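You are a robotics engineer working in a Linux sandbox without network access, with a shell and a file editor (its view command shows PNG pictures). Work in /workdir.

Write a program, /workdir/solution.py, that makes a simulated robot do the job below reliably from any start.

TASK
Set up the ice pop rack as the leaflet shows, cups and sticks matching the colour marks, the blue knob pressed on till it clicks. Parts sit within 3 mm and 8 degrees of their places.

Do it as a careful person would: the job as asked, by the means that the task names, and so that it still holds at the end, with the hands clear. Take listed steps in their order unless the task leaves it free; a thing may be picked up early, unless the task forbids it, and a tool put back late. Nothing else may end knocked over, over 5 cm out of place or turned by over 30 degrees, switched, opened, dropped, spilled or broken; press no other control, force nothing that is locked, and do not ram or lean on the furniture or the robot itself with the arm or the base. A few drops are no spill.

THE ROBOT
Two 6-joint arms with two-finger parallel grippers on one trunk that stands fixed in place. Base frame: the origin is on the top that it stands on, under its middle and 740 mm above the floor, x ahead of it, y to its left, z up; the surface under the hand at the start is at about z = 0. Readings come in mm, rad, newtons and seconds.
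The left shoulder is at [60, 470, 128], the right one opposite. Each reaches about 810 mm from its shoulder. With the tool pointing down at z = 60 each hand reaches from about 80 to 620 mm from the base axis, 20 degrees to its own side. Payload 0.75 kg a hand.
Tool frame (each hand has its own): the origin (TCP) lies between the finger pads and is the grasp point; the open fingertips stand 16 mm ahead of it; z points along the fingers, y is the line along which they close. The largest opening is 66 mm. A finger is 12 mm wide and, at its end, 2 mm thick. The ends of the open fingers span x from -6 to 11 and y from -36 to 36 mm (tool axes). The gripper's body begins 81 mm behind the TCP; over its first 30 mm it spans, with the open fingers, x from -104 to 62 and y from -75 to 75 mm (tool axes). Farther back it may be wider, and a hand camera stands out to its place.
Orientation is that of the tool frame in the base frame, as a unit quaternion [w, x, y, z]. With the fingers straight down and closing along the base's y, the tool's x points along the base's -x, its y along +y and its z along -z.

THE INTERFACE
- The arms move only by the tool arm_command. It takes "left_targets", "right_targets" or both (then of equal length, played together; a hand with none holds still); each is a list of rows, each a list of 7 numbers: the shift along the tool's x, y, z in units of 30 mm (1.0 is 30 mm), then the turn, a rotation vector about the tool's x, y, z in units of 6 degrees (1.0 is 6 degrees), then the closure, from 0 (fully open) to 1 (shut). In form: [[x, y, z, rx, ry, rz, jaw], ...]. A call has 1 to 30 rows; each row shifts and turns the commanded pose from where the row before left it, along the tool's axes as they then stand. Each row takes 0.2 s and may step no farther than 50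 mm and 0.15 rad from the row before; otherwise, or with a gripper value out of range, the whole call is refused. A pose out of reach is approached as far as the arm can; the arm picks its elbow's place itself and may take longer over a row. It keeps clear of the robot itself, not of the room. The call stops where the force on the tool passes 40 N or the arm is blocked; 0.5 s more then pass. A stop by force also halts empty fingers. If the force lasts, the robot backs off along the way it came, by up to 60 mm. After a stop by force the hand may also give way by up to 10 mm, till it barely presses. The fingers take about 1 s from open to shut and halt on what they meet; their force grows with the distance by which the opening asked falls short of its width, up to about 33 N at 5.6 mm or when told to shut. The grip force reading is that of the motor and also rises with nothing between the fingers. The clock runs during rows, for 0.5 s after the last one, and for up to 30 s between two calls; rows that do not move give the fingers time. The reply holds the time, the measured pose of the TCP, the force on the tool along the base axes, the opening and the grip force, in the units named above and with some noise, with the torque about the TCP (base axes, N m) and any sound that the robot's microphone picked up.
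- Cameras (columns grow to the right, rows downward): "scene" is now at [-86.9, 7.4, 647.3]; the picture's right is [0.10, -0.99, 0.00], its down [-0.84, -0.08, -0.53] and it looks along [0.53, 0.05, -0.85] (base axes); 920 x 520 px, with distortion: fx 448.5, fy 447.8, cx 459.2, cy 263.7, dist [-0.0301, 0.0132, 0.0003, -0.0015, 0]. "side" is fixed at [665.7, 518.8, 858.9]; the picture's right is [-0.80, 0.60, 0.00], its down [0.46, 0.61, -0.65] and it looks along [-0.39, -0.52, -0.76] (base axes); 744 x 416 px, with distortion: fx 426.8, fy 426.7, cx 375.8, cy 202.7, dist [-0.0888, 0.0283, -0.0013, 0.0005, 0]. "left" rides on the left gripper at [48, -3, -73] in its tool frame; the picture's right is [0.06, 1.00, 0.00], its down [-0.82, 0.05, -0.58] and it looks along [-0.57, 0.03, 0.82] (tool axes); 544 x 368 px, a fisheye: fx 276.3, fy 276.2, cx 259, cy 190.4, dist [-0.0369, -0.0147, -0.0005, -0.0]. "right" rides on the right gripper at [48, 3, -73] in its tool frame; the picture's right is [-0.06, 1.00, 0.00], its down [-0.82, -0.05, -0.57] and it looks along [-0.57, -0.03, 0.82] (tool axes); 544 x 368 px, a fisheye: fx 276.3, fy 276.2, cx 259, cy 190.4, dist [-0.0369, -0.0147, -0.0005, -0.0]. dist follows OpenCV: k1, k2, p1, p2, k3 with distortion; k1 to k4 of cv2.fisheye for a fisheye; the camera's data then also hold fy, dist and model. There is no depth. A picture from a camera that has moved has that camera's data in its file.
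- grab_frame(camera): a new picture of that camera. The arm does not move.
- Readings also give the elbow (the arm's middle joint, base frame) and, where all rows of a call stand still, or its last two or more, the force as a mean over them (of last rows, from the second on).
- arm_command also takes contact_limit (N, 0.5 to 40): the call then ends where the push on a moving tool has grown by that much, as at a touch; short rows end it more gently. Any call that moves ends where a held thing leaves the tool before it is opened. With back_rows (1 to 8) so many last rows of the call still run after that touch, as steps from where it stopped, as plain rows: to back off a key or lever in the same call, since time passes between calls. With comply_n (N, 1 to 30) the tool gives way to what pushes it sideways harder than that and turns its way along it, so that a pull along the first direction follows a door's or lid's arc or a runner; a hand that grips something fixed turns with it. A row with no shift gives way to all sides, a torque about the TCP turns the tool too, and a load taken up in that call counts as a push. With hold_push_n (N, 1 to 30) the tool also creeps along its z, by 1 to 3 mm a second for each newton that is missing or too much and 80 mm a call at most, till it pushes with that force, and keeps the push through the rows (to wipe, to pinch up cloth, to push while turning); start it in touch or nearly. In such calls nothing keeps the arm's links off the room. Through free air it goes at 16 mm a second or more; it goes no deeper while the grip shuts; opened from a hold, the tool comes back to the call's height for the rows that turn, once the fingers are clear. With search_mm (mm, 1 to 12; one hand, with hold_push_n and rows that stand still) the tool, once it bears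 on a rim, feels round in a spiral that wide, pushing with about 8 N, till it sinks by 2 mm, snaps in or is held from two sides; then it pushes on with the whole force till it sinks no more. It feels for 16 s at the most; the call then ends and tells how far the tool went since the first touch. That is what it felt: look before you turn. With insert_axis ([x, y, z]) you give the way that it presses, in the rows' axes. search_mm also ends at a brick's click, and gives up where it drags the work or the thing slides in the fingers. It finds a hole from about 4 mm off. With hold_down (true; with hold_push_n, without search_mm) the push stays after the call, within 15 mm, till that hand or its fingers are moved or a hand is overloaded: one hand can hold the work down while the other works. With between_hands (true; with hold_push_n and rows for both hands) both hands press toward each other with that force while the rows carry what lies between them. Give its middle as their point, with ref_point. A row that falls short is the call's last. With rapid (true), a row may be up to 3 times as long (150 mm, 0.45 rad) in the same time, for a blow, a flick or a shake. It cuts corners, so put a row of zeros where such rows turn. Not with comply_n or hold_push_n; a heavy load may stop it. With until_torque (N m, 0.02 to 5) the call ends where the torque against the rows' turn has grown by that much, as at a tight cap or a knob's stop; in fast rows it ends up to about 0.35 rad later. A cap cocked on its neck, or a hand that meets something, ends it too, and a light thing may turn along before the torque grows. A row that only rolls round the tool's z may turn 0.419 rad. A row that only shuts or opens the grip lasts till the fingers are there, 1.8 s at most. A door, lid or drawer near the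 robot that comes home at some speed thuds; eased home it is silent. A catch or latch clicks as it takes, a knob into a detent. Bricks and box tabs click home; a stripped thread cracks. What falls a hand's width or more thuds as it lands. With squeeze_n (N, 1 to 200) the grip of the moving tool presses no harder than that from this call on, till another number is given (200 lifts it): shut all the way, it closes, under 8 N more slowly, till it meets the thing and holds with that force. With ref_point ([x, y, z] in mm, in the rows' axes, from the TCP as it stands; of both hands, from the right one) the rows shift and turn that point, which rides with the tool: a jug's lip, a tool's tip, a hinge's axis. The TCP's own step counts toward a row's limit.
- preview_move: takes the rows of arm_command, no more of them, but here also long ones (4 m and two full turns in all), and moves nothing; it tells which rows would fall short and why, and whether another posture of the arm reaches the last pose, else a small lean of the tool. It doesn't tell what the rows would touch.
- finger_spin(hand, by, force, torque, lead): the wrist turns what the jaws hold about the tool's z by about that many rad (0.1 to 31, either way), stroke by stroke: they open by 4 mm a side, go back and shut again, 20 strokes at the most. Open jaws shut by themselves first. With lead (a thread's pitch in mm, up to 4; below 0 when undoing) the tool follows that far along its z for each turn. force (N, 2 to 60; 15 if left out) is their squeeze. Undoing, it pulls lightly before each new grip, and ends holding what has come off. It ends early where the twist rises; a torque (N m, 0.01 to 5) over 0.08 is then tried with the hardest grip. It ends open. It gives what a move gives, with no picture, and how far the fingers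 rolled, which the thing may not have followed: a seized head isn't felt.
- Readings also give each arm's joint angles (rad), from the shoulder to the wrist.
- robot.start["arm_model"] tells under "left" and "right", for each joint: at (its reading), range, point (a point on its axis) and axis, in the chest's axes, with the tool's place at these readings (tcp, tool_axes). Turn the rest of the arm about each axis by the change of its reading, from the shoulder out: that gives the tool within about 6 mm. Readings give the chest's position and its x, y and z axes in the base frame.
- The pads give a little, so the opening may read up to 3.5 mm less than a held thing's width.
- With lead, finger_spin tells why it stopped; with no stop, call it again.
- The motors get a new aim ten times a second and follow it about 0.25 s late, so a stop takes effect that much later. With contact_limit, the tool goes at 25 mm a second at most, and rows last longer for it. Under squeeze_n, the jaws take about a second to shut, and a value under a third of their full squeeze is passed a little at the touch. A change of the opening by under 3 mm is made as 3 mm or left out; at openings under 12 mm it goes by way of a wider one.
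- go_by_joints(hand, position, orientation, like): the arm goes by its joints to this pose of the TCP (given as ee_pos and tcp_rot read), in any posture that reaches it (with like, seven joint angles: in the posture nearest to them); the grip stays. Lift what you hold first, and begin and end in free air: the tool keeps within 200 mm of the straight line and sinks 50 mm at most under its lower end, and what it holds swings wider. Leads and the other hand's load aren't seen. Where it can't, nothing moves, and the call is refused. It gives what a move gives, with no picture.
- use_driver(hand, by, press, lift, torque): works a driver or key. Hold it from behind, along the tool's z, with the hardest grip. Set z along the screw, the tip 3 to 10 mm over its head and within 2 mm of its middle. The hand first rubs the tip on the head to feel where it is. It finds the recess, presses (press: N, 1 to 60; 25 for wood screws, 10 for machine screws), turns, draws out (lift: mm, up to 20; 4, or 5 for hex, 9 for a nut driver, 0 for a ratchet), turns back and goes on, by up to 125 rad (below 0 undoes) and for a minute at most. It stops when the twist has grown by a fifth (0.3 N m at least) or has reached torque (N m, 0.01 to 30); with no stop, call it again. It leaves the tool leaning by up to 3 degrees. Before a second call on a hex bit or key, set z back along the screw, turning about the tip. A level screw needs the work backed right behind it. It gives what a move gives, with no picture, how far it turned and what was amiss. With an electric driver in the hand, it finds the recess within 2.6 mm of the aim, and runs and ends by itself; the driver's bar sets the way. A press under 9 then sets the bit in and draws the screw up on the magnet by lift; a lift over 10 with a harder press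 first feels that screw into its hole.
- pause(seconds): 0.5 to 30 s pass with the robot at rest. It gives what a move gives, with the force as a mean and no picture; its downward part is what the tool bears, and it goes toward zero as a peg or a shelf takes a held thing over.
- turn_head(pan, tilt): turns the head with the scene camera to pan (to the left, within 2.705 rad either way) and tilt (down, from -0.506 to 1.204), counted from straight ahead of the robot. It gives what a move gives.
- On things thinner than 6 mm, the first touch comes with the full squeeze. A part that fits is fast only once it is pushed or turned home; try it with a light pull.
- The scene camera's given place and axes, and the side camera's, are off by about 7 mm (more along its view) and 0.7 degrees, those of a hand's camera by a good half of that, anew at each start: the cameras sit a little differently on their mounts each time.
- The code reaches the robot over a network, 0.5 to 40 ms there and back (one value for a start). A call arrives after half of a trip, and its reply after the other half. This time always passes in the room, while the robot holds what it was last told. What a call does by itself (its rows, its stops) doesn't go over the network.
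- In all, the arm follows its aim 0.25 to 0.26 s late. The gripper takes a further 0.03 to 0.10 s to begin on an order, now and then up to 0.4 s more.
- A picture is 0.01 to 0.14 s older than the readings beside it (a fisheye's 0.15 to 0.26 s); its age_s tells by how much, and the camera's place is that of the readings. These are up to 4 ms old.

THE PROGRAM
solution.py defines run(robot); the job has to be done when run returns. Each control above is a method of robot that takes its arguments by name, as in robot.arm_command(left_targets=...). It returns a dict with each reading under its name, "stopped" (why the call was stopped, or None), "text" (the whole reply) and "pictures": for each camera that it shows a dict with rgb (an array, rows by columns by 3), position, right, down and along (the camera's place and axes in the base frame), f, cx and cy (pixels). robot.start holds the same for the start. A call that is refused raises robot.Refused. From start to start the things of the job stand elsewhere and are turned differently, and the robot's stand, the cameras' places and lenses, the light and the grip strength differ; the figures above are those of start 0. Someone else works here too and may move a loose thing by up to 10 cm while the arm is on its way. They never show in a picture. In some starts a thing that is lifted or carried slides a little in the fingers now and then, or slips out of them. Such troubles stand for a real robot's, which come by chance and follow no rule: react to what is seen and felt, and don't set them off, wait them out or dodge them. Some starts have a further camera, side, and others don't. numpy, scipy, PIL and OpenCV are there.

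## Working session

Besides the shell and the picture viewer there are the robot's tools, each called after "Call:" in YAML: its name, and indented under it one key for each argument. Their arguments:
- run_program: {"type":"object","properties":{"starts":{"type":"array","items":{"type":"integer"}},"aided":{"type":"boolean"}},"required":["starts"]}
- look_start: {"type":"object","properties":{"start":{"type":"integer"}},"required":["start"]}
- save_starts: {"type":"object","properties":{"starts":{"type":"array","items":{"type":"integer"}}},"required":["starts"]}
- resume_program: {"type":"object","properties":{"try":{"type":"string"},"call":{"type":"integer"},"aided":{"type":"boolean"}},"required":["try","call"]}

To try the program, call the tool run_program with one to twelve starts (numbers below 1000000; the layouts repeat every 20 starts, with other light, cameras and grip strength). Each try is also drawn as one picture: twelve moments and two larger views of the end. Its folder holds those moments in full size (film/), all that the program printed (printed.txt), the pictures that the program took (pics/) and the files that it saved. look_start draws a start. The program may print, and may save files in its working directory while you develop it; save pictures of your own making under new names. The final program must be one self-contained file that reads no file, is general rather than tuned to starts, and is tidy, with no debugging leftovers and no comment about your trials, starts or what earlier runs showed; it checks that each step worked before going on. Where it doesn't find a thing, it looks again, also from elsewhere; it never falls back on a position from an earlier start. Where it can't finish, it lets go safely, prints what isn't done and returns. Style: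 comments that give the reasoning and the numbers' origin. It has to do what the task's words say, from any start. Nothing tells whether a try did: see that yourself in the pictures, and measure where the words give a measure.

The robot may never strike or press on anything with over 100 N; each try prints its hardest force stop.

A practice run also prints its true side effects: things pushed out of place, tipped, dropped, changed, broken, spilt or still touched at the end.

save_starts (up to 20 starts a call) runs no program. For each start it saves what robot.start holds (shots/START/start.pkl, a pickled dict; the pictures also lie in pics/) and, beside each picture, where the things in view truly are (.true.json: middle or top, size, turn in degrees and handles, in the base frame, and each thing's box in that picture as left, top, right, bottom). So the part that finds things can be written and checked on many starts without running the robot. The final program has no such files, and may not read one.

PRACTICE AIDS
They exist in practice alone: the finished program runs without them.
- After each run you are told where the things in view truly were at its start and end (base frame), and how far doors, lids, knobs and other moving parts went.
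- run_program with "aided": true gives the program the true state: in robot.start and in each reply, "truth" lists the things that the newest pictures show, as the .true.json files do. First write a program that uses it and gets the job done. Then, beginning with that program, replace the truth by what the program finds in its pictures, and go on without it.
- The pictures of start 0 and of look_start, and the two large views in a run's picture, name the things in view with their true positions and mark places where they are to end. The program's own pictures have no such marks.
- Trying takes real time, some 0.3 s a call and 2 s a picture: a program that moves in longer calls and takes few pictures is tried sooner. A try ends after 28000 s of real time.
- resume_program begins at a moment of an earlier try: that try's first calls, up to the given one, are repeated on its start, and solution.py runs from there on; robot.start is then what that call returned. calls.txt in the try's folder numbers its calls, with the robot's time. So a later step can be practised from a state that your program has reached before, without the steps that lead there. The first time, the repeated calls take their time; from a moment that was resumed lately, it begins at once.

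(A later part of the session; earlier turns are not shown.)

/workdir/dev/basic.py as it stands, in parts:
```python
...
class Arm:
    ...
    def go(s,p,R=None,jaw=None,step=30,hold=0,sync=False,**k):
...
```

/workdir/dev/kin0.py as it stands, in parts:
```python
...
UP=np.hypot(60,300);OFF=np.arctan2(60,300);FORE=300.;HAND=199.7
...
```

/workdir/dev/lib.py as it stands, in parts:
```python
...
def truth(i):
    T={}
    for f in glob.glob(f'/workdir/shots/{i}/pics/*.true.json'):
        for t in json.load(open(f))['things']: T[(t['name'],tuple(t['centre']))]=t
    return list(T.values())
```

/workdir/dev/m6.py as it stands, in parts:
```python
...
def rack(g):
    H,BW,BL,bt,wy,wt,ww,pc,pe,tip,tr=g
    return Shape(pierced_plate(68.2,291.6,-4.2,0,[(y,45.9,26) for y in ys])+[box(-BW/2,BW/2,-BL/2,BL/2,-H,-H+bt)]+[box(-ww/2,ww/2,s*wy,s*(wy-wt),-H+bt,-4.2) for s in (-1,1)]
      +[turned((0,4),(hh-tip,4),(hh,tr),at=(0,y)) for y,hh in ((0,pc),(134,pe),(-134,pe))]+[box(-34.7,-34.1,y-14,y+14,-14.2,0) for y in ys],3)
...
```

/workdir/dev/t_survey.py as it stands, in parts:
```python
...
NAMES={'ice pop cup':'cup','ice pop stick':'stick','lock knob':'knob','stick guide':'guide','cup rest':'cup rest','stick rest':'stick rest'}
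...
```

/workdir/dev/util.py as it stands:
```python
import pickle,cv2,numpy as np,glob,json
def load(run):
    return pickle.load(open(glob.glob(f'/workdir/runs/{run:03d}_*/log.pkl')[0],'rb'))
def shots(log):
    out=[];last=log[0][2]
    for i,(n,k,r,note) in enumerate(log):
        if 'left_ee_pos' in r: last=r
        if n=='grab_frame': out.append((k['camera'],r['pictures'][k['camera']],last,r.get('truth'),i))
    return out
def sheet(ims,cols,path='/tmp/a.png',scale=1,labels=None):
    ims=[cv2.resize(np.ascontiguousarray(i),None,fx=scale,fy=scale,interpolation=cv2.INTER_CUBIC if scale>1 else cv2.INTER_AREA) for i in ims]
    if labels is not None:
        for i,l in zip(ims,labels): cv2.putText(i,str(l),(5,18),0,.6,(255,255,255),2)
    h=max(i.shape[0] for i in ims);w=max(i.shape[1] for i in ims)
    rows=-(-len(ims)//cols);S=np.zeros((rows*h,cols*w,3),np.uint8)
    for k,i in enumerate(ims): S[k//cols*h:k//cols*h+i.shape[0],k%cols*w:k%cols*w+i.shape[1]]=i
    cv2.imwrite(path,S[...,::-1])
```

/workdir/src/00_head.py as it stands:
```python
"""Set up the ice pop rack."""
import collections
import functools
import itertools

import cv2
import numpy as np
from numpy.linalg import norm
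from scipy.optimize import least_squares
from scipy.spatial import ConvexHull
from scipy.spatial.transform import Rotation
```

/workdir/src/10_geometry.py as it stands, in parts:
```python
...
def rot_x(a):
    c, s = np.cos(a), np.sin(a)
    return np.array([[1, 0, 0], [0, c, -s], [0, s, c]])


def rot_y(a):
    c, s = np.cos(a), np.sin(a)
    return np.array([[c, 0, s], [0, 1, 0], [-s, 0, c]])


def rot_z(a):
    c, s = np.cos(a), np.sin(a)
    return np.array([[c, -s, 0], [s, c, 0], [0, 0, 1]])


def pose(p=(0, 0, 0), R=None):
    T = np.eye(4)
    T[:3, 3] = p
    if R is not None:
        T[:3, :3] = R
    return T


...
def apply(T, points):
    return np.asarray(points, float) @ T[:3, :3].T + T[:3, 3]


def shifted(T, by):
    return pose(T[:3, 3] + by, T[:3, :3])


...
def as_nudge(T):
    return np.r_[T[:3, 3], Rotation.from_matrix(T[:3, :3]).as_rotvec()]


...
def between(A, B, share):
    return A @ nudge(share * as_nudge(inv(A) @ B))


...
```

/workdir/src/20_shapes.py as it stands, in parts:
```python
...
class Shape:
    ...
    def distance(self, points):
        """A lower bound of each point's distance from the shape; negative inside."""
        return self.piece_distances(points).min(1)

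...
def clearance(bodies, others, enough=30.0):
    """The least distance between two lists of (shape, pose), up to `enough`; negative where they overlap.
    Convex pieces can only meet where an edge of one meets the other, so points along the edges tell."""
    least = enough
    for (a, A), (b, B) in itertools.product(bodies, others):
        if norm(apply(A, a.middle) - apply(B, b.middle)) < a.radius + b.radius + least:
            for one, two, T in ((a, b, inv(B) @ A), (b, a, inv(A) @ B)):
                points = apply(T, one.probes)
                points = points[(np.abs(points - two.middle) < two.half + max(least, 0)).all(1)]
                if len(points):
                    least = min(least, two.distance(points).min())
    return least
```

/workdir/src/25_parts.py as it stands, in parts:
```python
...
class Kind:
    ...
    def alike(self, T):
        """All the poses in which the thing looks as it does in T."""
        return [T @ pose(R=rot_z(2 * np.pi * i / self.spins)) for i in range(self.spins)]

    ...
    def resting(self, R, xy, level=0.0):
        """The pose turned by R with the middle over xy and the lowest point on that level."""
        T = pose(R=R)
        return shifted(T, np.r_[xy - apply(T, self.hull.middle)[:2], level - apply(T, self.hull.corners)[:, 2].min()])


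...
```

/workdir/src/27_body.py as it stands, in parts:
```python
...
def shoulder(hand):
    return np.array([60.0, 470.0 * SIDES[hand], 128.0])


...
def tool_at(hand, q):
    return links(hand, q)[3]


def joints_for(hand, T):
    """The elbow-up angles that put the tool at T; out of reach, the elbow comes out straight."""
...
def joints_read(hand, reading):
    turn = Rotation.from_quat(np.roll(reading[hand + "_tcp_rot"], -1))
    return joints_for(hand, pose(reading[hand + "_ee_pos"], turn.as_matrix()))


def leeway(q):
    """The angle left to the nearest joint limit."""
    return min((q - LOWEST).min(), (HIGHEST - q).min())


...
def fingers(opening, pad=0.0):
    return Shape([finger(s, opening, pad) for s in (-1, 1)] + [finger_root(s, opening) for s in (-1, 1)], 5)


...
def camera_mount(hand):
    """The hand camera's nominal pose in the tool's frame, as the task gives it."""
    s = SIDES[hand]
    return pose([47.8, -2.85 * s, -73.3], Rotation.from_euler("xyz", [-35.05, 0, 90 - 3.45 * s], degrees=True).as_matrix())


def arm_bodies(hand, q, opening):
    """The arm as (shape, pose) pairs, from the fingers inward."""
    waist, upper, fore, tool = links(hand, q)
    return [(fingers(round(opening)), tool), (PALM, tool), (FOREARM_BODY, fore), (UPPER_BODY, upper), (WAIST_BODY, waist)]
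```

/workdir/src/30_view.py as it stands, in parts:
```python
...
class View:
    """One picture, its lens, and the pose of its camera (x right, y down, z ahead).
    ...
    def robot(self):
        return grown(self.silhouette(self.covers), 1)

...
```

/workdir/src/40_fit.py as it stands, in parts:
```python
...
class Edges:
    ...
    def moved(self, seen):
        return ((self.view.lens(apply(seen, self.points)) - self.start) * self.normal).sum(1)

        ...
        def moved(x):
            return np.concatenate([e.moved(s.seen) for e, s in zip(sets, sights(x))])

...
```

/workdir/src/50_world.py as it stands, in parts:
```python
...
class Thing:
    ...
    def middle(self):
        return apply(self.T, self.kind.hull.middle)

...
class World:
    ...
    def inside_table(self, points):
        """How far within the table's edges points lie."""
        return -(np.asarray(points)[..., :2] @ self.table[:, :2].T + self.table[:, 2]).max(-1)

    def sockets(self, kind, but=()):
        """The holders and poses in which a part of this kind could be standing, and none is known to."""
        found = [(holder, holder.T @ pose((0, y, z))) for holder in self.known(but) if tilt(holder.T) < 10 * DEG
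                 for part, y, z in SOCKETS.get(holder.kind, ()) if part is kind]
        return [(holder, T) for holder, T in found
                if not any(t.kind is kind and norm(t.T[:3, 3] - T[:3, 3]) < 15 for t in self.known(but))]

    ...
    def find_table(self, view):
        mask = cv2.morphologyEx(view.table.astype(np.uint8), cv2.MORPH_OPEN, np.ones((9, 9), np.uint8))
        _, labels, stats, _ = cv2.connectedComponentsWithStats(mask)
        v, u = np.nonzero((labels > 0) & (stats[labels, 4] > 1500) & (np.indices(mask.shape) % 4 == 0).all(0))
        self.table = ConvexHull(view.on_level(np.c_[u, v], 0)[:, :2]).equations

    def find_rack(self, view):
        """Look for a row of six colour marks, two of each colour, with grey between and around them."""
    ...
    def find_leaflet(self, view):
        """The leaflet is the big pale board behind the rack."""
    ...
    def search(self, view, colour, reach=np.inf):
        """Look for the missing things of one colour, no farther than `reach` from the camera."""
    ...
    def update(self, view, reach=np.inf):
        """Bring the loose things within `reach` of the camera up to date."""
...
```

```bash
cd /workdir
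cat > src/60_arm.py <<'E'
# ---------------------------------------------------------------- moving a soft arm

class Slipped(Exception):
    """The part has left the fingers."""


def jacobian(hand, q, point):
    """Shift of a point of the tool and turn of the tool, in the base axes, for a radian at each joint."""
    T = tool_at(hand, q)
    return np.column_stack([miss(T, tool_at(hand, q + d), point) / 1e-5 for d in 1e-5 * np.eye(6)])


def miss(T, goal, point):
    return np.r_[apply(goal, point) - apply(T, point), Rotation.from_matrix(goal[:3, :3] @ T[:3, :3].T).as_rotvec()]


class Lag:
    """How far each joint's aim has to lead the joint, which friction and the arm's weight hold back.

    The lead is weights . (1, load, way, way * |load|), with way = +-1 as the joint turns. It differs from
    start to start, so a Kalman filter learns the weights; it begins with those of test moves, in mrad."""
    WEIGHTS = [(0, 0, 2, 0), (8, -22, 5, 12), (3, -8, 7, 0), (0, 0, 4, 0), (0, 0, 5, 0), (0, 0, 3.5, 0)]
    SPREADS = [(3, 1, 1, 1), (12, 25, 3, 4), (8, 20, 3, 3), (3, 20, 2, 3), (4, 30, 2, 5), (3, 1, 2, 1)]
    SCATTER = np.array([1.0, 1.5, 2.0, 3.0, 3.0, 3.0]) / 1000   # of where a joint comes to rest

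    def __init__(self, hand):
        self.hand = hand
        self.weights = np.array(self.WEIGHTS) / 1000
        self.spread = np.array([np.diag(np.square(s)) for s in np.array(self.SPREADS) / 1000])

    def terms(self, q, way):
        load = -jacobian(self.hand, q, (0, 0, -100))[2] / 500
        return np.c_[np.ones(6), load, way, way * np.abs(load)]

    def lead(self, q, way):
        return (self.weights * self.terms(q, way)).sum(1)

    def learn(self, q, way, lead):
        for j, terms in enumerate(self.terms(q, way)):
            if way[j]:
                self.spread[j] += np.diag([0.7, 0, 0.4, 0]) ** 2 * self.SCATTER[j] ** 2
                gain = self.spread[j] @ terms / (terms @ self.spread[j] @ terms + self.SCATTER[j] ** 2)
                self.weights[j] += gain * (lead[j] - self.weights[j] @ terms)
                self.spread[j] -= np.outer(gain, terms @ self.spread[j])


class Arm:
    """One arm. `angles` are as read, `q` and `tool` as they truly are, and `aim` is what the motors were told."""

    def __init__(self, robot, hand):
        self.robot, self.hand = robot, hand
        self.offsets, self.mount, self.lag = np.zeros(6), camera_mount(hand), Lag(hand)
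        self.jaw = 0.0
        self.load = self.grip = None   # the thing in the fingers, and its pose in the tool's frame
        self.width = 0.0               # the opening with which it was taken
        self.read(robot.start)
        self.aim, self.adrift = self.angles, True

    def read(self, reply):
        self.reply = reply
        self.angles, self.opening = joints_read(self.hand, reply), reply[self.hand + "_width"]

    @property
    def q(self):
        return self.angles + self.offsets

    @property
    def tool(self):
        return tool_at(self.hand, self.q)

    def bodies(self, q=None, opening=None):
        q = self.q if q is None else q
        own = arm_bodies(self.hand, q, self.opening if opening is None else opening)
        return own + ([(self.load.kind.hull, own[0][1] @ self.grip)] if self.load else [])

    def send(self, aims, **options):
        """Give the motors these aims, a row for each, or more where one would be too long.
        Gives whether the rows ran to their end."""
        chain = [self.aim]
        for aim in aims:
            far, turn = gap(tool_at(self.hand, chain[-1]), tool_at(self.hand, aim))
            chain += list(np.linspace(chain[-1], aim, 2 + int(max(far / 45, turn / 0.135)))[1:])
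        poses = [tool_at(self.hand, aim) for aim in chain]
        rows = [[*(as_nudge(inv(a) @ b) / np.repeat([30, 6 * DEG], 3)).tolist(), self.jaw] for a, b in zip(poses, poses[1:])]
        for first in range(0, len(rows), 30):
            self.read(self.robot.arm_command(**{self.hand + "_targets": rows[first:first + 30]}, **options))
            stopped = self.reply["stopped"]
            self.aim = chain[min(first + 30, len(rows))]
            if stopped:
                # A stop leaves the aim at the tool, or level with it on the line of the row that was cut short.
                self.aim, self.adrift = self.angles, True
                row = re.search(r"row (\d+)", stopped)
                if row and "row's line" in stopped:
                    a, b = poses[first + int(row[1]) - 1:][:2]
                    way, got = b[:3, 3] - a[:3, 3], tool_at(self.hand, self.angles)[:3, 3] - a[:3, 3]
                    self.aim = joints_for(self.hand, shifted(a, way * (way @ got) / max(way @ way, 1e-6)))
                note("stop", stopped)  #D
            if self.load and self.opening < self.width - 6:
                raise Slipped
            if stopped:
                return False
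        return True

    def anchor(self):
        """Rows are steps from the last aim, which a stop leaves unsure; this gives the arm an outright one."""
        if self.adrift:
            T = tool_at(self.hand, self.aim)
            turn = np.roll(Rotation.from_matrix(T[:3, :3]).as_quat(), 1)
            with contextlib.suppress(self.robot.Refused):
                self.read(self.robot.go_by_joints(hand=self.hand, position=T[:3, 3].tolist(), orientation=turn.tolist(),
                                                  like=list(self.reply[self.hand + "_joint angles"])))
                self.adrift = False

    def follow(self, path, touch=None):
        """Take the joints through a list of true angles; with `touch`, stop at a push of so many newtons.
        A joint that has next to no way to go keeps its aim, and its friction holds it still."""
        path = np.vstack([self.q, path])
        moving = np.abs(path - path[0]).max(0) > Lag.SCATTER / 3
        ways = np.sign(np.diff(path, axis=0)) * moving
        aims = [self.aim]
        for q, way in zip(path, [ways[0], *ways]):
            aims.append(np.where(way != 0, q - self.offsets + self.lag.lead(q, way), aims[-1]))
        if touch:
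            # Turning the friction round feels like a push, so that is done first.
            return self.send(aims[1:2]) and self.send(aims[2:], contact_limit=touch)
        done = self.send(aims[1:] + aims[-1:])
        if done:
            self.lag.learn(self.q, ways[-1], self.aim - self.angles)
        return done

    def glide(self, T, stride=15.0, touch=None):
        """Move the tool straight to T, by `stride` mm a row."""
        far, turn = gap(self.tool, T)
        shares = np.linspace(0, 1, 2 + int(max(far / stride, turn / 0.06)))[1:]
        path = [joints_for(self.hand, between(self.tool, T, s)) for s in shares]
        return min(map(leeway, path)) > -0.04 and self.follow(path, touch)

    def trim(self, T, point, tolerance, tries=4):
        """Bring a point of the tool and the tool's turn to T, within tolerances along and about the base axes.
        Each joint that moves adds its own scatter, so only those move that are worth it."""
        for _ in range(tries):
            error = miss(self.tool, T, point) / tolerance
            if np.abs(error).max() < 1:
                return True
            J = jacobian(self.hand, self.q, point) / np.array(tolerance)[:, None]
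            options = []
            for used in itertools.product((0, 1), repeat=6):
                step = np.linalg.lstsq(J * used, error, rcond=None)[0] * used
                options.append((norm(J @ step - error) ** 2 + norm(J * used * Lag.SCATTER) ** 2 / 2, step))
            step = min(options, key=lambda o: o[0])[1]
            if not step.any() or leeway(self.q + step) < -0.04 or not self.follow([self.q + step]):
                break
        return np.abs(miss(self.tool, T, point) / tolerance).max() < 1

    def set_jaws(self, opening):
        self.jaw = float(1 - min(opening, WIDEST) / WIDEST)
        self.send([self.aim])


E
cat > src/70_plan.py <<'E'
# ---------------------------------------------------------------- choosing grasps and ways

# `tool` is the tool's pose in the part's frame. `lean` turns it about the line along which the fingers close,
# from straight above the part; where it is positive the hand camera is underneath.
Grasp = collections.namedtuple("Grasp", "tool width opening lean cost")


def grasps(kind, holds):
    """Each hold is (closing axis, width, z of the faces' middle, how far the tips pass that, cost)."""
    found = []
    for (axis, width, z, depth, cost), lean in itertools.product(holds, range(-170, 181, 10)):
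        closing = np.eye(3)[axis]
        R = np.column_stack([np.cross(closing, -UP), closing, -UP]) @ rot_y(-lean * DEG)
        tool = pose(z * UP + depth * R[:, 2] - R @ PAD, R)
        if clearance([(PALM, tool)], [(kind.hull, np.eye(4))]) > 0:
            found.append(Grasp(tool, width, min(width + 14, WIDEST), lean * DEG, cost))
    return found


# The tips stop short of a flange's or a handle's lower edge, since that comes to lie on the rack.
GRASPS = {CUP: grasps(CUP, [(0, 52, -5.5, 3, 0), (1, 32, -5.5, 3, 0.8), (0, 39, -52, 2, 2), (1, 19, -52, 2, 2)]),
          STICK: grasps(STICK, [(0, 24, -14, 6, 0), (1, 12, -12, 4, 1.5), (0, 24, -14, 0, 1)]),
          KNOB: grasps(KNOB, [(0, 26, -5.7, 3.5, 0), (0, 17, -19, 2, 2)]),
          GUIDE: grasps(GUIDE, [(0, 56, -4, 2.5, 0)])}
STANDOFF = 55.0   # from here the hand camera sees a part whole, between the open fingers
PARKED = np.array([0.0, -0.57, 2.09, 0.0, 1.62, 0.0])   # folded over its foot, out of the scene camera's way

# One carry: the poses of the tool as it takes the part, and of the part as it is let go.
Carry = collections.namedtuple("Carry", "arm grasp tool place end cost")


def backed_off(tool, by):
    return tool @ pose((0, 0, -by))


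def lowest(bodies):
    return min(apply(T, shape.corners)[:, 2].min() for shape, T in bodies)


class Place:
    """A pose in which a part stands or could be put down, and what each grasp costs there."""

    def __init__(self, world, thing, T, holder=None, penalty=0.0):
        self.world, self.kind, self.T, self.holder, self.penalty = world, thing.kind, T, holder, penalty
        self.others = world.bodies([thing]) + [(STAND, np.eye(4))]
        # `rise` takes the part's foot 12 mm over all that lies beside it.
        foot = apply(T, thing.kind.hull.probes)
        near = [apply(B, b.probes) for b, B in world.bodies([thing, world.leaflet])]
        near = np.vstack(near)
        near = near[(near[:, :2] > foot[:, :2].min(0) - 8).all(1) & (near[:, :2] < foot[:, :2].max(0) + 8).all(1)]
        self.rise = max(near[:, 2].max(initial=0) + 12 - foot[:, 2].min(), 30)
        self.reached, self.cleared = {}, {}

    def reachable(self, arm):
        """{index of a grasp: [(cost, the part's pose)]} by reach and lean alone."""
        if arm not in self.reached:
            self.reached[arm] = found = {}
            for (i, grasp), T in itertools.product(enumerate(GRASPS[self.kind]), self.kind.alike(self.T)):
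                tool = T @ grasp.tool
                lean = np.arccos(np.clip(-tool[2, 2], -1, 1))
                if lean > 65 * DEG or abs(tool[2, 1]) > 0.6:
                    continue
                q = joints_for(arm.hand, tool)
                room = leeway(q)
                for other in (backed_off(tool, STANDOFF), shifted(tool, self.rise * UP)):
                    if room > 0.06:
                        there = joints_for(arm.hand, other)
                        room = min(room, leeway(there)) if np.abs(there - q).max() < 1.2 else 0
                if room > 0.06:
                    cost = (lean / (40 * DEG)) ** 4 + 2 * max(0.3 - room, 0) + 0.1 * abs(q[5]) + 0.2 * abs(q[3])
                    if self.holder and self.kind is STICK:
                        # The handle hides the blade's tip from a camera above it.
                        cost += np.interp(grasp.lean / DEG, (-20, -10, 10, 35, 45), (6, 2, 0, 0, 4))
                    found.setdefault(i, []).append((cost, T))
        return self.reached[arm]

    def cost(self, arm, i):
        """(cost, the part's pose) of grasp i with clearances counted in; the cost is infinite where it collides."""
        if (arm, i) not in self.cleared:
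            grasp, best = GRASPS[self.kind][i], (np.inf, None)
            for cost, T in sorted(self.reachable(arm).get(i, ()), key=lambda c: c[0]):
                if cost < best[0]:
                    room = room_for(arm, T @ grasp.tool, grasp.opening, self.others)
                    best = min(best, (cost + 0.25 * max(7 - room, 0) if room > 0.5 else np.inf, T), key=lambda c: c[0])
            self.cleared[arm, i] = best
        return self.cleared[arm, i]


def room_for(arm, tool, opening, others):
    """The least clearance of the open hand at a pose and on its way there."""
    room = 7.0
    for back in (0, 20, STANDOFF):
        bodies = arm_bodies(arm.hand, joints_for(arm.hand, backed_off(tool, back)), opening)[:3]
        room = min(room, 3 * lowest(bodies), clearance(bodies, others, 7))
        if room < 0:
            break
    return room


def best_carry(arms, start, end):
    """The cheapest way to take a part from one place to another in one grip, or None."""
    if not arms:
        return None
    options = []
    for arm in arms:
        here, there = start.reachable(arm), end.reachable(arm)
        options += [(GRASPS[start.kind][i].cost + min(c for c, _ in here[i]) + min(c for c, _ in there[i]), arm, i)
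                    for i in here if i in there]
    best = None
    for bound, arm, i in sorted(options, key=lambda o: o[0]):
        if best and bound >= best.cost:
            break
        grasp, (take, T) = GRASPS[start.kind][i], start.cost(arm, i)
        if take < np.inf:
            put, at = end.cost(arm, i)
            if put < np.inf and (not best or grasp.cost + take + put < best.cost):
                best = Carry(arm, grasp, T @ grasp.tool, end, at, grasp.cost + take + put)
    return best


def free_spots(world, thing, count=5):
    """Places on the table that are well clear of everything, both arms' reach counting for most."""
    grid = np.array(list(itertools.product(range(90, 520, 20), range(-400, 401, 20), [40.0])))
    room = np.minimum(world.inside_table(grid) - 60, STAND.distance(grid) - 30)
    for shape, T in world.bodies([thing]):
        corners = apply(T, shape.corners)[:, :2]
        edges = ConvexHull(corners).equations
        room = np.minimum(room, (grid[:, :2] @ edges[:, :2].T + edges[:, 2]).max(1))
    reach = np.max([norm(grid - shoulder(hand), axis=1) for hand in SIDES], 0)
    score = np.where(room > thing.kind.hull.half[:2].max() + 22, np.minimum(room, 90) - 0.5 * np.maximum(reach - 540, 0), -np.inf)
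    spots = []
    while len(spots) < count and score.max() > -np.inf:
        spots.append(grid[score.argmax(), :2])
        score[norm(grid[:, :2] - spots[-1], axis=1) < 70] = -np.inf
    return spots


def stopovers(world, thing, lying):
    """Places where a part can be put down to be taken anew: standing ones, or lying ones too."""
    kind, places = thing.kind, []
    if kind is STICK:
        # A stick stands only in a slot, and one in a slot of its own colour would be a step out of turn.
        for holder, T in world.sockets(STICK, [thing]):
            y = apply(inv(world.rack.T), T[:3, 3])[1]
            if holder is not world.guide or world.marks[np.abs(np.array(SLOTS) - y).argmin()] != thing.colour:
                places.append(Place(world, thing, T, holder, 1.5))
    for R, rarity in kind.lies if lying else kind.lies[:1]:
        upright = R[2, 2] > 0.999
        if upright or lying and abs(R[2, 2]) < 0.35:
            span = 2 * np.pi / kind.spins if upright else 2 * np.pi
            for xy, yaw in itertools.product(free_spots(world, thing), np.arange(0, span - 0.01, 30 * DEG)):
                places.append(Place(world, thing, kind.resting(rot_z(yaw) @ R, xy), None, 1 + rarity))
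    return places


def best_route(world, arms, thing, goal):
    """The carries that take a part to the goal at least cost, by way of up to two stopovers; or None."""
    def total(route):
        return sum(c.cost + c.place.penalty + 2 for c in route)

    start = Place(world, thing, thing.T)
    direct = best_carry(arms, start, goal)
    routes = [[direct]] if direct else []
    for lying in (False, True):
        if routes and min(map(total, routes)) < (12 if lying else 5.5):
            break
        places = stopovers(world, thing, lying)
        lasts = {p: best_carry(arms, p, goal) for p in places if p.T[2, 2] > 0.999}
        lasts = sorted(((c.cost, p, c) for p, c in lasts.items() if c), key=lambda l: l[0])
        routes += [[first, last] for _, p, last in lasts[:16] if (first := best_carry(arms, start, p))]
        if lying and not routes:
            firsts = sorted((c for p in places if (c := best_carry(arms, start, p))), key=lambda c: c.cost)
            routes += [[first, second, last] for first in firsts[:12] for _, p, last in lasts[:10]
                       if (second := best_carry(arms, first.place, p))]
    route = min(routes, key=total, default=None)
    return route and (total(route), route)


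def way_between(arm, goal, opening, others):
    """Joint angles, a row apart, that take the arm to the goal clear of everything; or None."""
    def raised(q, by):
        radius = norm((tool_at(arm.hand, q)[:3, 3] - shoulder(arm.hand))[:2])
        return q - [0, by / max(radius, 250), 0, 0, 0, 0]

    def state(q):
        bodies = arm.bodies(q, opening)
        bodies = bodies[:4] + bodies[5:]
        return bodies[0][1][:3, 3], clearance(bodies, others, 25), lowest(bodies[:3] + bodies[4:])

    def is_clear(q):
        # Near its ends the way may be as tight and low as they are. Elsewhere it keeps 25 mm off what is known,
        # and 110 mm up, over any part that someone may have moved.
        at, room, low = state(q)
        return (room > min(25, *(r + 0.15 * norm(at - p) for p, r, _ in ends)) - 3
                and low > min(110, *(z + 0.7 * norm((at - p)[:2]) for p, _, z in ends)) - 8)

    def rows(a, b):
        far, turn = gap(tool_at(arm.hand, a), tool_at(arm.hand, b))
        count = 1 + int(max(far / 32, turn / 0.11, np.abs(b - a).max() / 0.11))
        return list(np.linspace(a, b, count + 1)[1:])

    start = arm.q
    ends = state(start), state(goal)
    folded = np.r_[(start[0] + goal[0]) / 2, PARKED[1:5], (start[5] + goal[5]) / 2]
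    heights = sorted(itertools.product((0, 50, 100, 170), repeat=2), key=sum)
    for via, (up, down) in itertools.product(([], [folded], [raised(folded, 100)]), heights):
        corners = [start] + [raised(start, up)] * (up > 0) + via + [raised(goal, down)] * (down > 0) + [goal]
        path = [q for a, b in zip(corners, corners[1:]) for q in rows(a, b)]
        if all(is_clear(q) for q in path[2::3] + path[::3] + path[1::3]):
            # The last row is cut up so that the arm eases in.
            before = ([start] + path)[-2]
            return path[:-1] + [before + share * (goal - before) for share in (0.6, 0.9, 1)]
    return None


E
python - <<'E'
p='/workdir/src/00_head.py';s=open(p).read();s=s.replace('import functools','import contextlib\nimport functools').replace('import itertools\n','import itertools\nimport re\n');open(p,'w').write(s)
p='/workdir/src/20_shapes.py';s=open(p).read()
a=s.index('    least = enough')
s=s[:a]+'''    least = enough
    middles = np.array([B[:3, :3] @ b.middle + B[:3, 3] for b, B in others]).reshape(-1, 3)
    radii = np.array([b.radius for b, _ in others])
    for a, A in bodies:
        for k in np.flatnonzero(norm(middles - apply(A, a.middle), axis=1) < radii + a.radius + least):
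            b, B = others[k]
            for one, two, T in ((a, b, inv(B) @ A), (b, a, inv(A) @ B)):
                points = apply(T, one.probes)
                points = points[(np.abs(points - two.middle) < two.half + max(least, 0)).all(1)]
                if len(points):
                    least = min(least, two.distance(points).min())
    return least


'''
open(p,'w').write(s)
E
cat > dev/t_plan.py <<'E'
import sys,time
from lib import *
from t_survey import NAMES
RACKS={0:(327,-50),1:(378,-51),2:(380,-50),3:(380,50),4:(330,0),5:(380,-50),6:(380,-50),7:(330,-100),8:(380,-50),9:(380,-50),10:(380,-50),11:(380,-50),12:(380,-50),13:(380,-150),14:(330,50),15:(380,50),16:(380,50),17:(330,0),18:(380,50),19:(380,0)}
class Rb: 
    def __init__(s,st): s.start=st
def world(i):
    s=start(i);w=World()
    v=View(s['pictures']['scene'],[(STAND,np.eye(4))]+[b for h in SIDES for b in arm_bodies(h,joints_read(h,s),66)])
    w.find_table(v);w.find_rack(v);w.find_leaflet(v);w.update(v);w.rack.T=pose((*RACKS[i],74))
    for t in w.pops+[w.knob,w.guide]: t.T=None
    for t in truth(i):
        k=next((v for n,v in NAMES.items() if t['name'].endswith(n)),None)
        if k is None: continue
        if 'rest' in k:
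            x=min([x for x in w.rests if x.kind.name==k],key=lambda x:60 if x.T is None else norm(x.middle-t['centre']))
        else: x=next(x for x in w.loose if x.kind.name==k and x.T is None and (k not in('cup','stick') or t['name'].startswith(x.colour)))
        R=rot_z((t['yaw']-90)*DEG)@rot_x(t['tilt']*DEG);x.T=pose(t['centre']-R@x.kind.hull.middle,R)
    return w,[Arm(Rb(s),h) for h in SIDES]
if __name__=='__main__':
  for i in map(int,sys.argv[1:]):
    w,arms=world(i);out=[];t0=time.time()
    seats=[(CUP,c,y,12,w.rack) for c,y in zip(w.marks,SLOTS)]+[(GUIDE,'pale',0,20,w.rack),(KNOB,'blue',0,46,w.guide)]+[(STICK,c,y,48,w.guide) for c,y in zip(w.marks,SLOTS)]
    for kind,c,y,z,holder in seats:
        ts=[t for t in w.loose if t.kind is kind and t.colour==c and not t.home];T=w.rack.T@pose((0,y,z))
        t=max(ts,key=lambda t:t.middle[1])
        r=best_route(w,arms,t,Place(w,t,T,holder))
        out.append(kind.name[0]+':'+('NONE' if not r else '>'.join(f"{c.arm.hand[0]}{c.grasp.width}@{c.grasp.lean/DEG:.0f}" for c in r[1])+f'({r[0]:.0f})'))
        t.T=T;t.home=True
    print(i,f'{time.time()-t0:.0f}s',*out,flush=True)
E
cd dev; (python t_plan.py 0 1 2 3 4 5 6 7 8 9 > /tmp/o1 2>&1 &  python t_plan.py 10 11 12 13 14 15 16 17 18 19 > /tmp/o2 2>&1; wait); cat /tmp/o1 /tmp/o2
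```

```text
0 5s c:l52@0(3) c:l52@0(3) c:l52@10(3) c:l52@20(4) c:r52@0(3) c:l52@20>r52@10(7) g:r56@0(3) k:r26@-10(2) s:r24@20(3) s:r24@10(2) s:r24@10(2) s:r24@10(2) s:r24@10(2) s:r24@10(2)
1 4s c:l52@0(3) c:l52@10(3) c:l52@20(4) c:l52@-30(5) c:r52@0(3) c:l52@20>r52@0(6) g:r56@0(3) k:r26@0(2) s:r24@20(3) s:r24@20(3) s:r24@10(2) s:r24@10(2) s:r24@10(2) s:r24@10(2)
2 5s c:l52@0(3) c:l52@10(3) c:l52@20(4) c:l52@-30(4) c:l52@0>r52@0(6) c:r52@30(5) g:r56@0(3) k:r26@0(2) s:r24@30(4) s:r24@20(3) s:r24@10(2) s:r24@10(2) s:r24@10(3) s:r24@10(2)
3 12s c:l52@0(3) c:l39@-90>l52@-40>l52@0(15) c:l52@0(3) c:l52@10(3) c:r52@30(4) c:l52@-30(5) g:l56@0(2) k:r26@20(2) s:r24@20>l24@10(7) s:r24@10>l24@20(7) s:r24@30(3) s:r24@20(3) s:r24@10(3) s:r24@10(2)
4 2s c:l52@-10(3) c:l52@0(3) c:l52@0(3) c:l52@10(3) c:r52@0(3) c:l52@30(4) g:l56@0(3) k:r26@10(2) s:r24@30(3) s:r24@20(3) s:r24@10(2) s:r24@10(2) s:r24@10(2) s:r24@10(2)
5 4s c:l52@0(3) c:l52@10(3) c:l52@20(4) c:l52@30(4) c:l52@40(6) c:r52@0(3) g:r56@0(2) k:r26@0(2) s:r24@30(3) s:r24@20(3) s:r24@10(2) s:r24@10(2) s:r24@10(2) s:r24@10(2)
6 4s c:l52@0(3) c:l52@10(3) c:l52@20(4) c:r52@20(4) c:r52@0(3) c:l52@0>r52@0(6) g:r56@0(3) k:r26@0(2) s:r24@30(3) s:r24@20(3) s:r24@10(2) s:r24@10(2) s:r24@10(2) s:r24@10(2)
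7 2s c:l52@0(3) c:l52@10(3) c:l52@20(4) c:r52@-20(4) c:r52@-10(4) c:r52@0(3) g:r56@0(3) k:r26@0(2) s:r24@10(2) s:r24@10(2) s:r24@10(2) s:r24@10(2) s:r24@10(3) s:r24@10(3)
8 2s c:l52@0(3) c:l52@10(3) c:l52@20(4) c:l52@30(4) c:r52@20(4) c:r52@0(3) g:r56@0(3) k:r26@0(2) s:r24@30(4) s:r24@20(3) s:r24@10(2) s:r24@10(2) s:r24@10(2) s:r24@10(2)
9 1s c:l52@0(3) c:l52@10(3) c:l52@20(4) c:l52@-30(4) c:r52@0(3) c:r52@10(4) g:r56@0(3) k:r26@0(2) s:r24@30(3) s:r24@20(3) s:r24@10(2) s:r24@10(2) s:r24@10(2) s:r24@10(2)
10 7s c:l52@0(3) c:l52@10(3) c:l52@20(4) c:r52@10(3) c:l52@10>r52@0(6) c:l52@10>r52@0(6) g:r56@0(3) k:r26@0(2) s:r24@30(4) s:r24@20(3) s:r24@10(2) s:r24@10(2) s:r24@10(3) s:r24@10(2)
11 5s c:l52@0(3) c:l52@10(3) c:r52@10(3) c:l52@-30(4) c:r52@20(4) c:l52@-10>r52@0(6) g:r56@0(3) k:r26@0(2) s:r24@30(3) s:r24@20(3) s:r24@10(2) s:r24@10(2) s:r24@10(2) s:r24@10(2)
12 2s c:l52@0(4) c:l52@10(3) c:l52@20(4) c:l52@30(4) c:r52@30(5) c:r52@-20(4) g:r56@0(3) k:r26@0(2) s:r24@30(3) s:r24@20(3) s:r24@10(2) s:r24@10(2) s:r24@10(2) s:r24@10(2)
13 4s c:r52@30(4) c:l52@-30(4) c:r52@10(3) c:r52@40(6) c:r52@0(3) c:r52@0(3) g:r56@0(4) k:r26@0(2) s:r24@10(2) s:r24@10(2) s:r24@10(2) s:r24@10(2) s:r24@10(2) s:r24@10(2)
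14 2s c:l52@0(3) c:l52@0(3) c:l52@0(3) c:l52@0(3) c:r52@0(3) c:l52@20(3) g:l56@0(3) k:l26@0(2) s:r24@10>l24@10(6) s:r24@30(3) s:r24@20(3) s:r24@10(2) s:r24@10(2) s:r24@10(2)
15 2s c:l52@0(3) c:l52@0(3) c:l52@0(3) c:l52@10(3) c:r52@10(3) c:l52@-30(4) g:l56@0(3) k:r26@20(2) s:r24@20>l24@10(6) s:r24@10>l24@20(6) s:r24@30(3) s:r24@20(3) s:r24@10(2) s:r24@10(2)
16 3s c:l52@0(3) c:l52@0(3) c:l52@0(3) c:l52@10(3) c:r52@10(3) c:r52@20(4) g:l56@0(3) k:r26@20(2) s:r24@10>l24@20(6) s:r24@10>l24@20(6) s:r24@30(3) s:r24@20(3) s:r24@10(3) s:r24@10(2)
17 2s c:l52@0(3) c:l52@0(3) c:l52@0(3) c:r52@10(3) c:r52@0(3) c:l52@-30(4) g:l56@0(3) k:r26@10(2) s:r24@30(3) s:r24@20(3) s:r24@10(2) s:r24@10(2) s:r24@10(2) s:r24@10(2)
18 2s c:l52@0(3) c:l52@0(3) c:l52@0(3) c:l52@10(3) c:l52@20(4) c:l52@30(4) g:l56@0(2) k:r26@20(2) s:r24@10>l24@20(6) s:r24@10>l24@20(6) s:r24@30(3) s:r24@20(3) s:r24@10(2) s:r24@10(2)
19 8s c:l52@0(3) c:l52@0(3) c:l52@0(3) c:r52@0(3) c:l32@0>r52@0(7) c:l52@40(6) g:r56@10(4) k:r26@20(3) s:r24@20>l24@10(6) s:r24@30(3) s:r24@20(3) s:r24@10(2) s:r24@10(2) s:r24@10(2)
```

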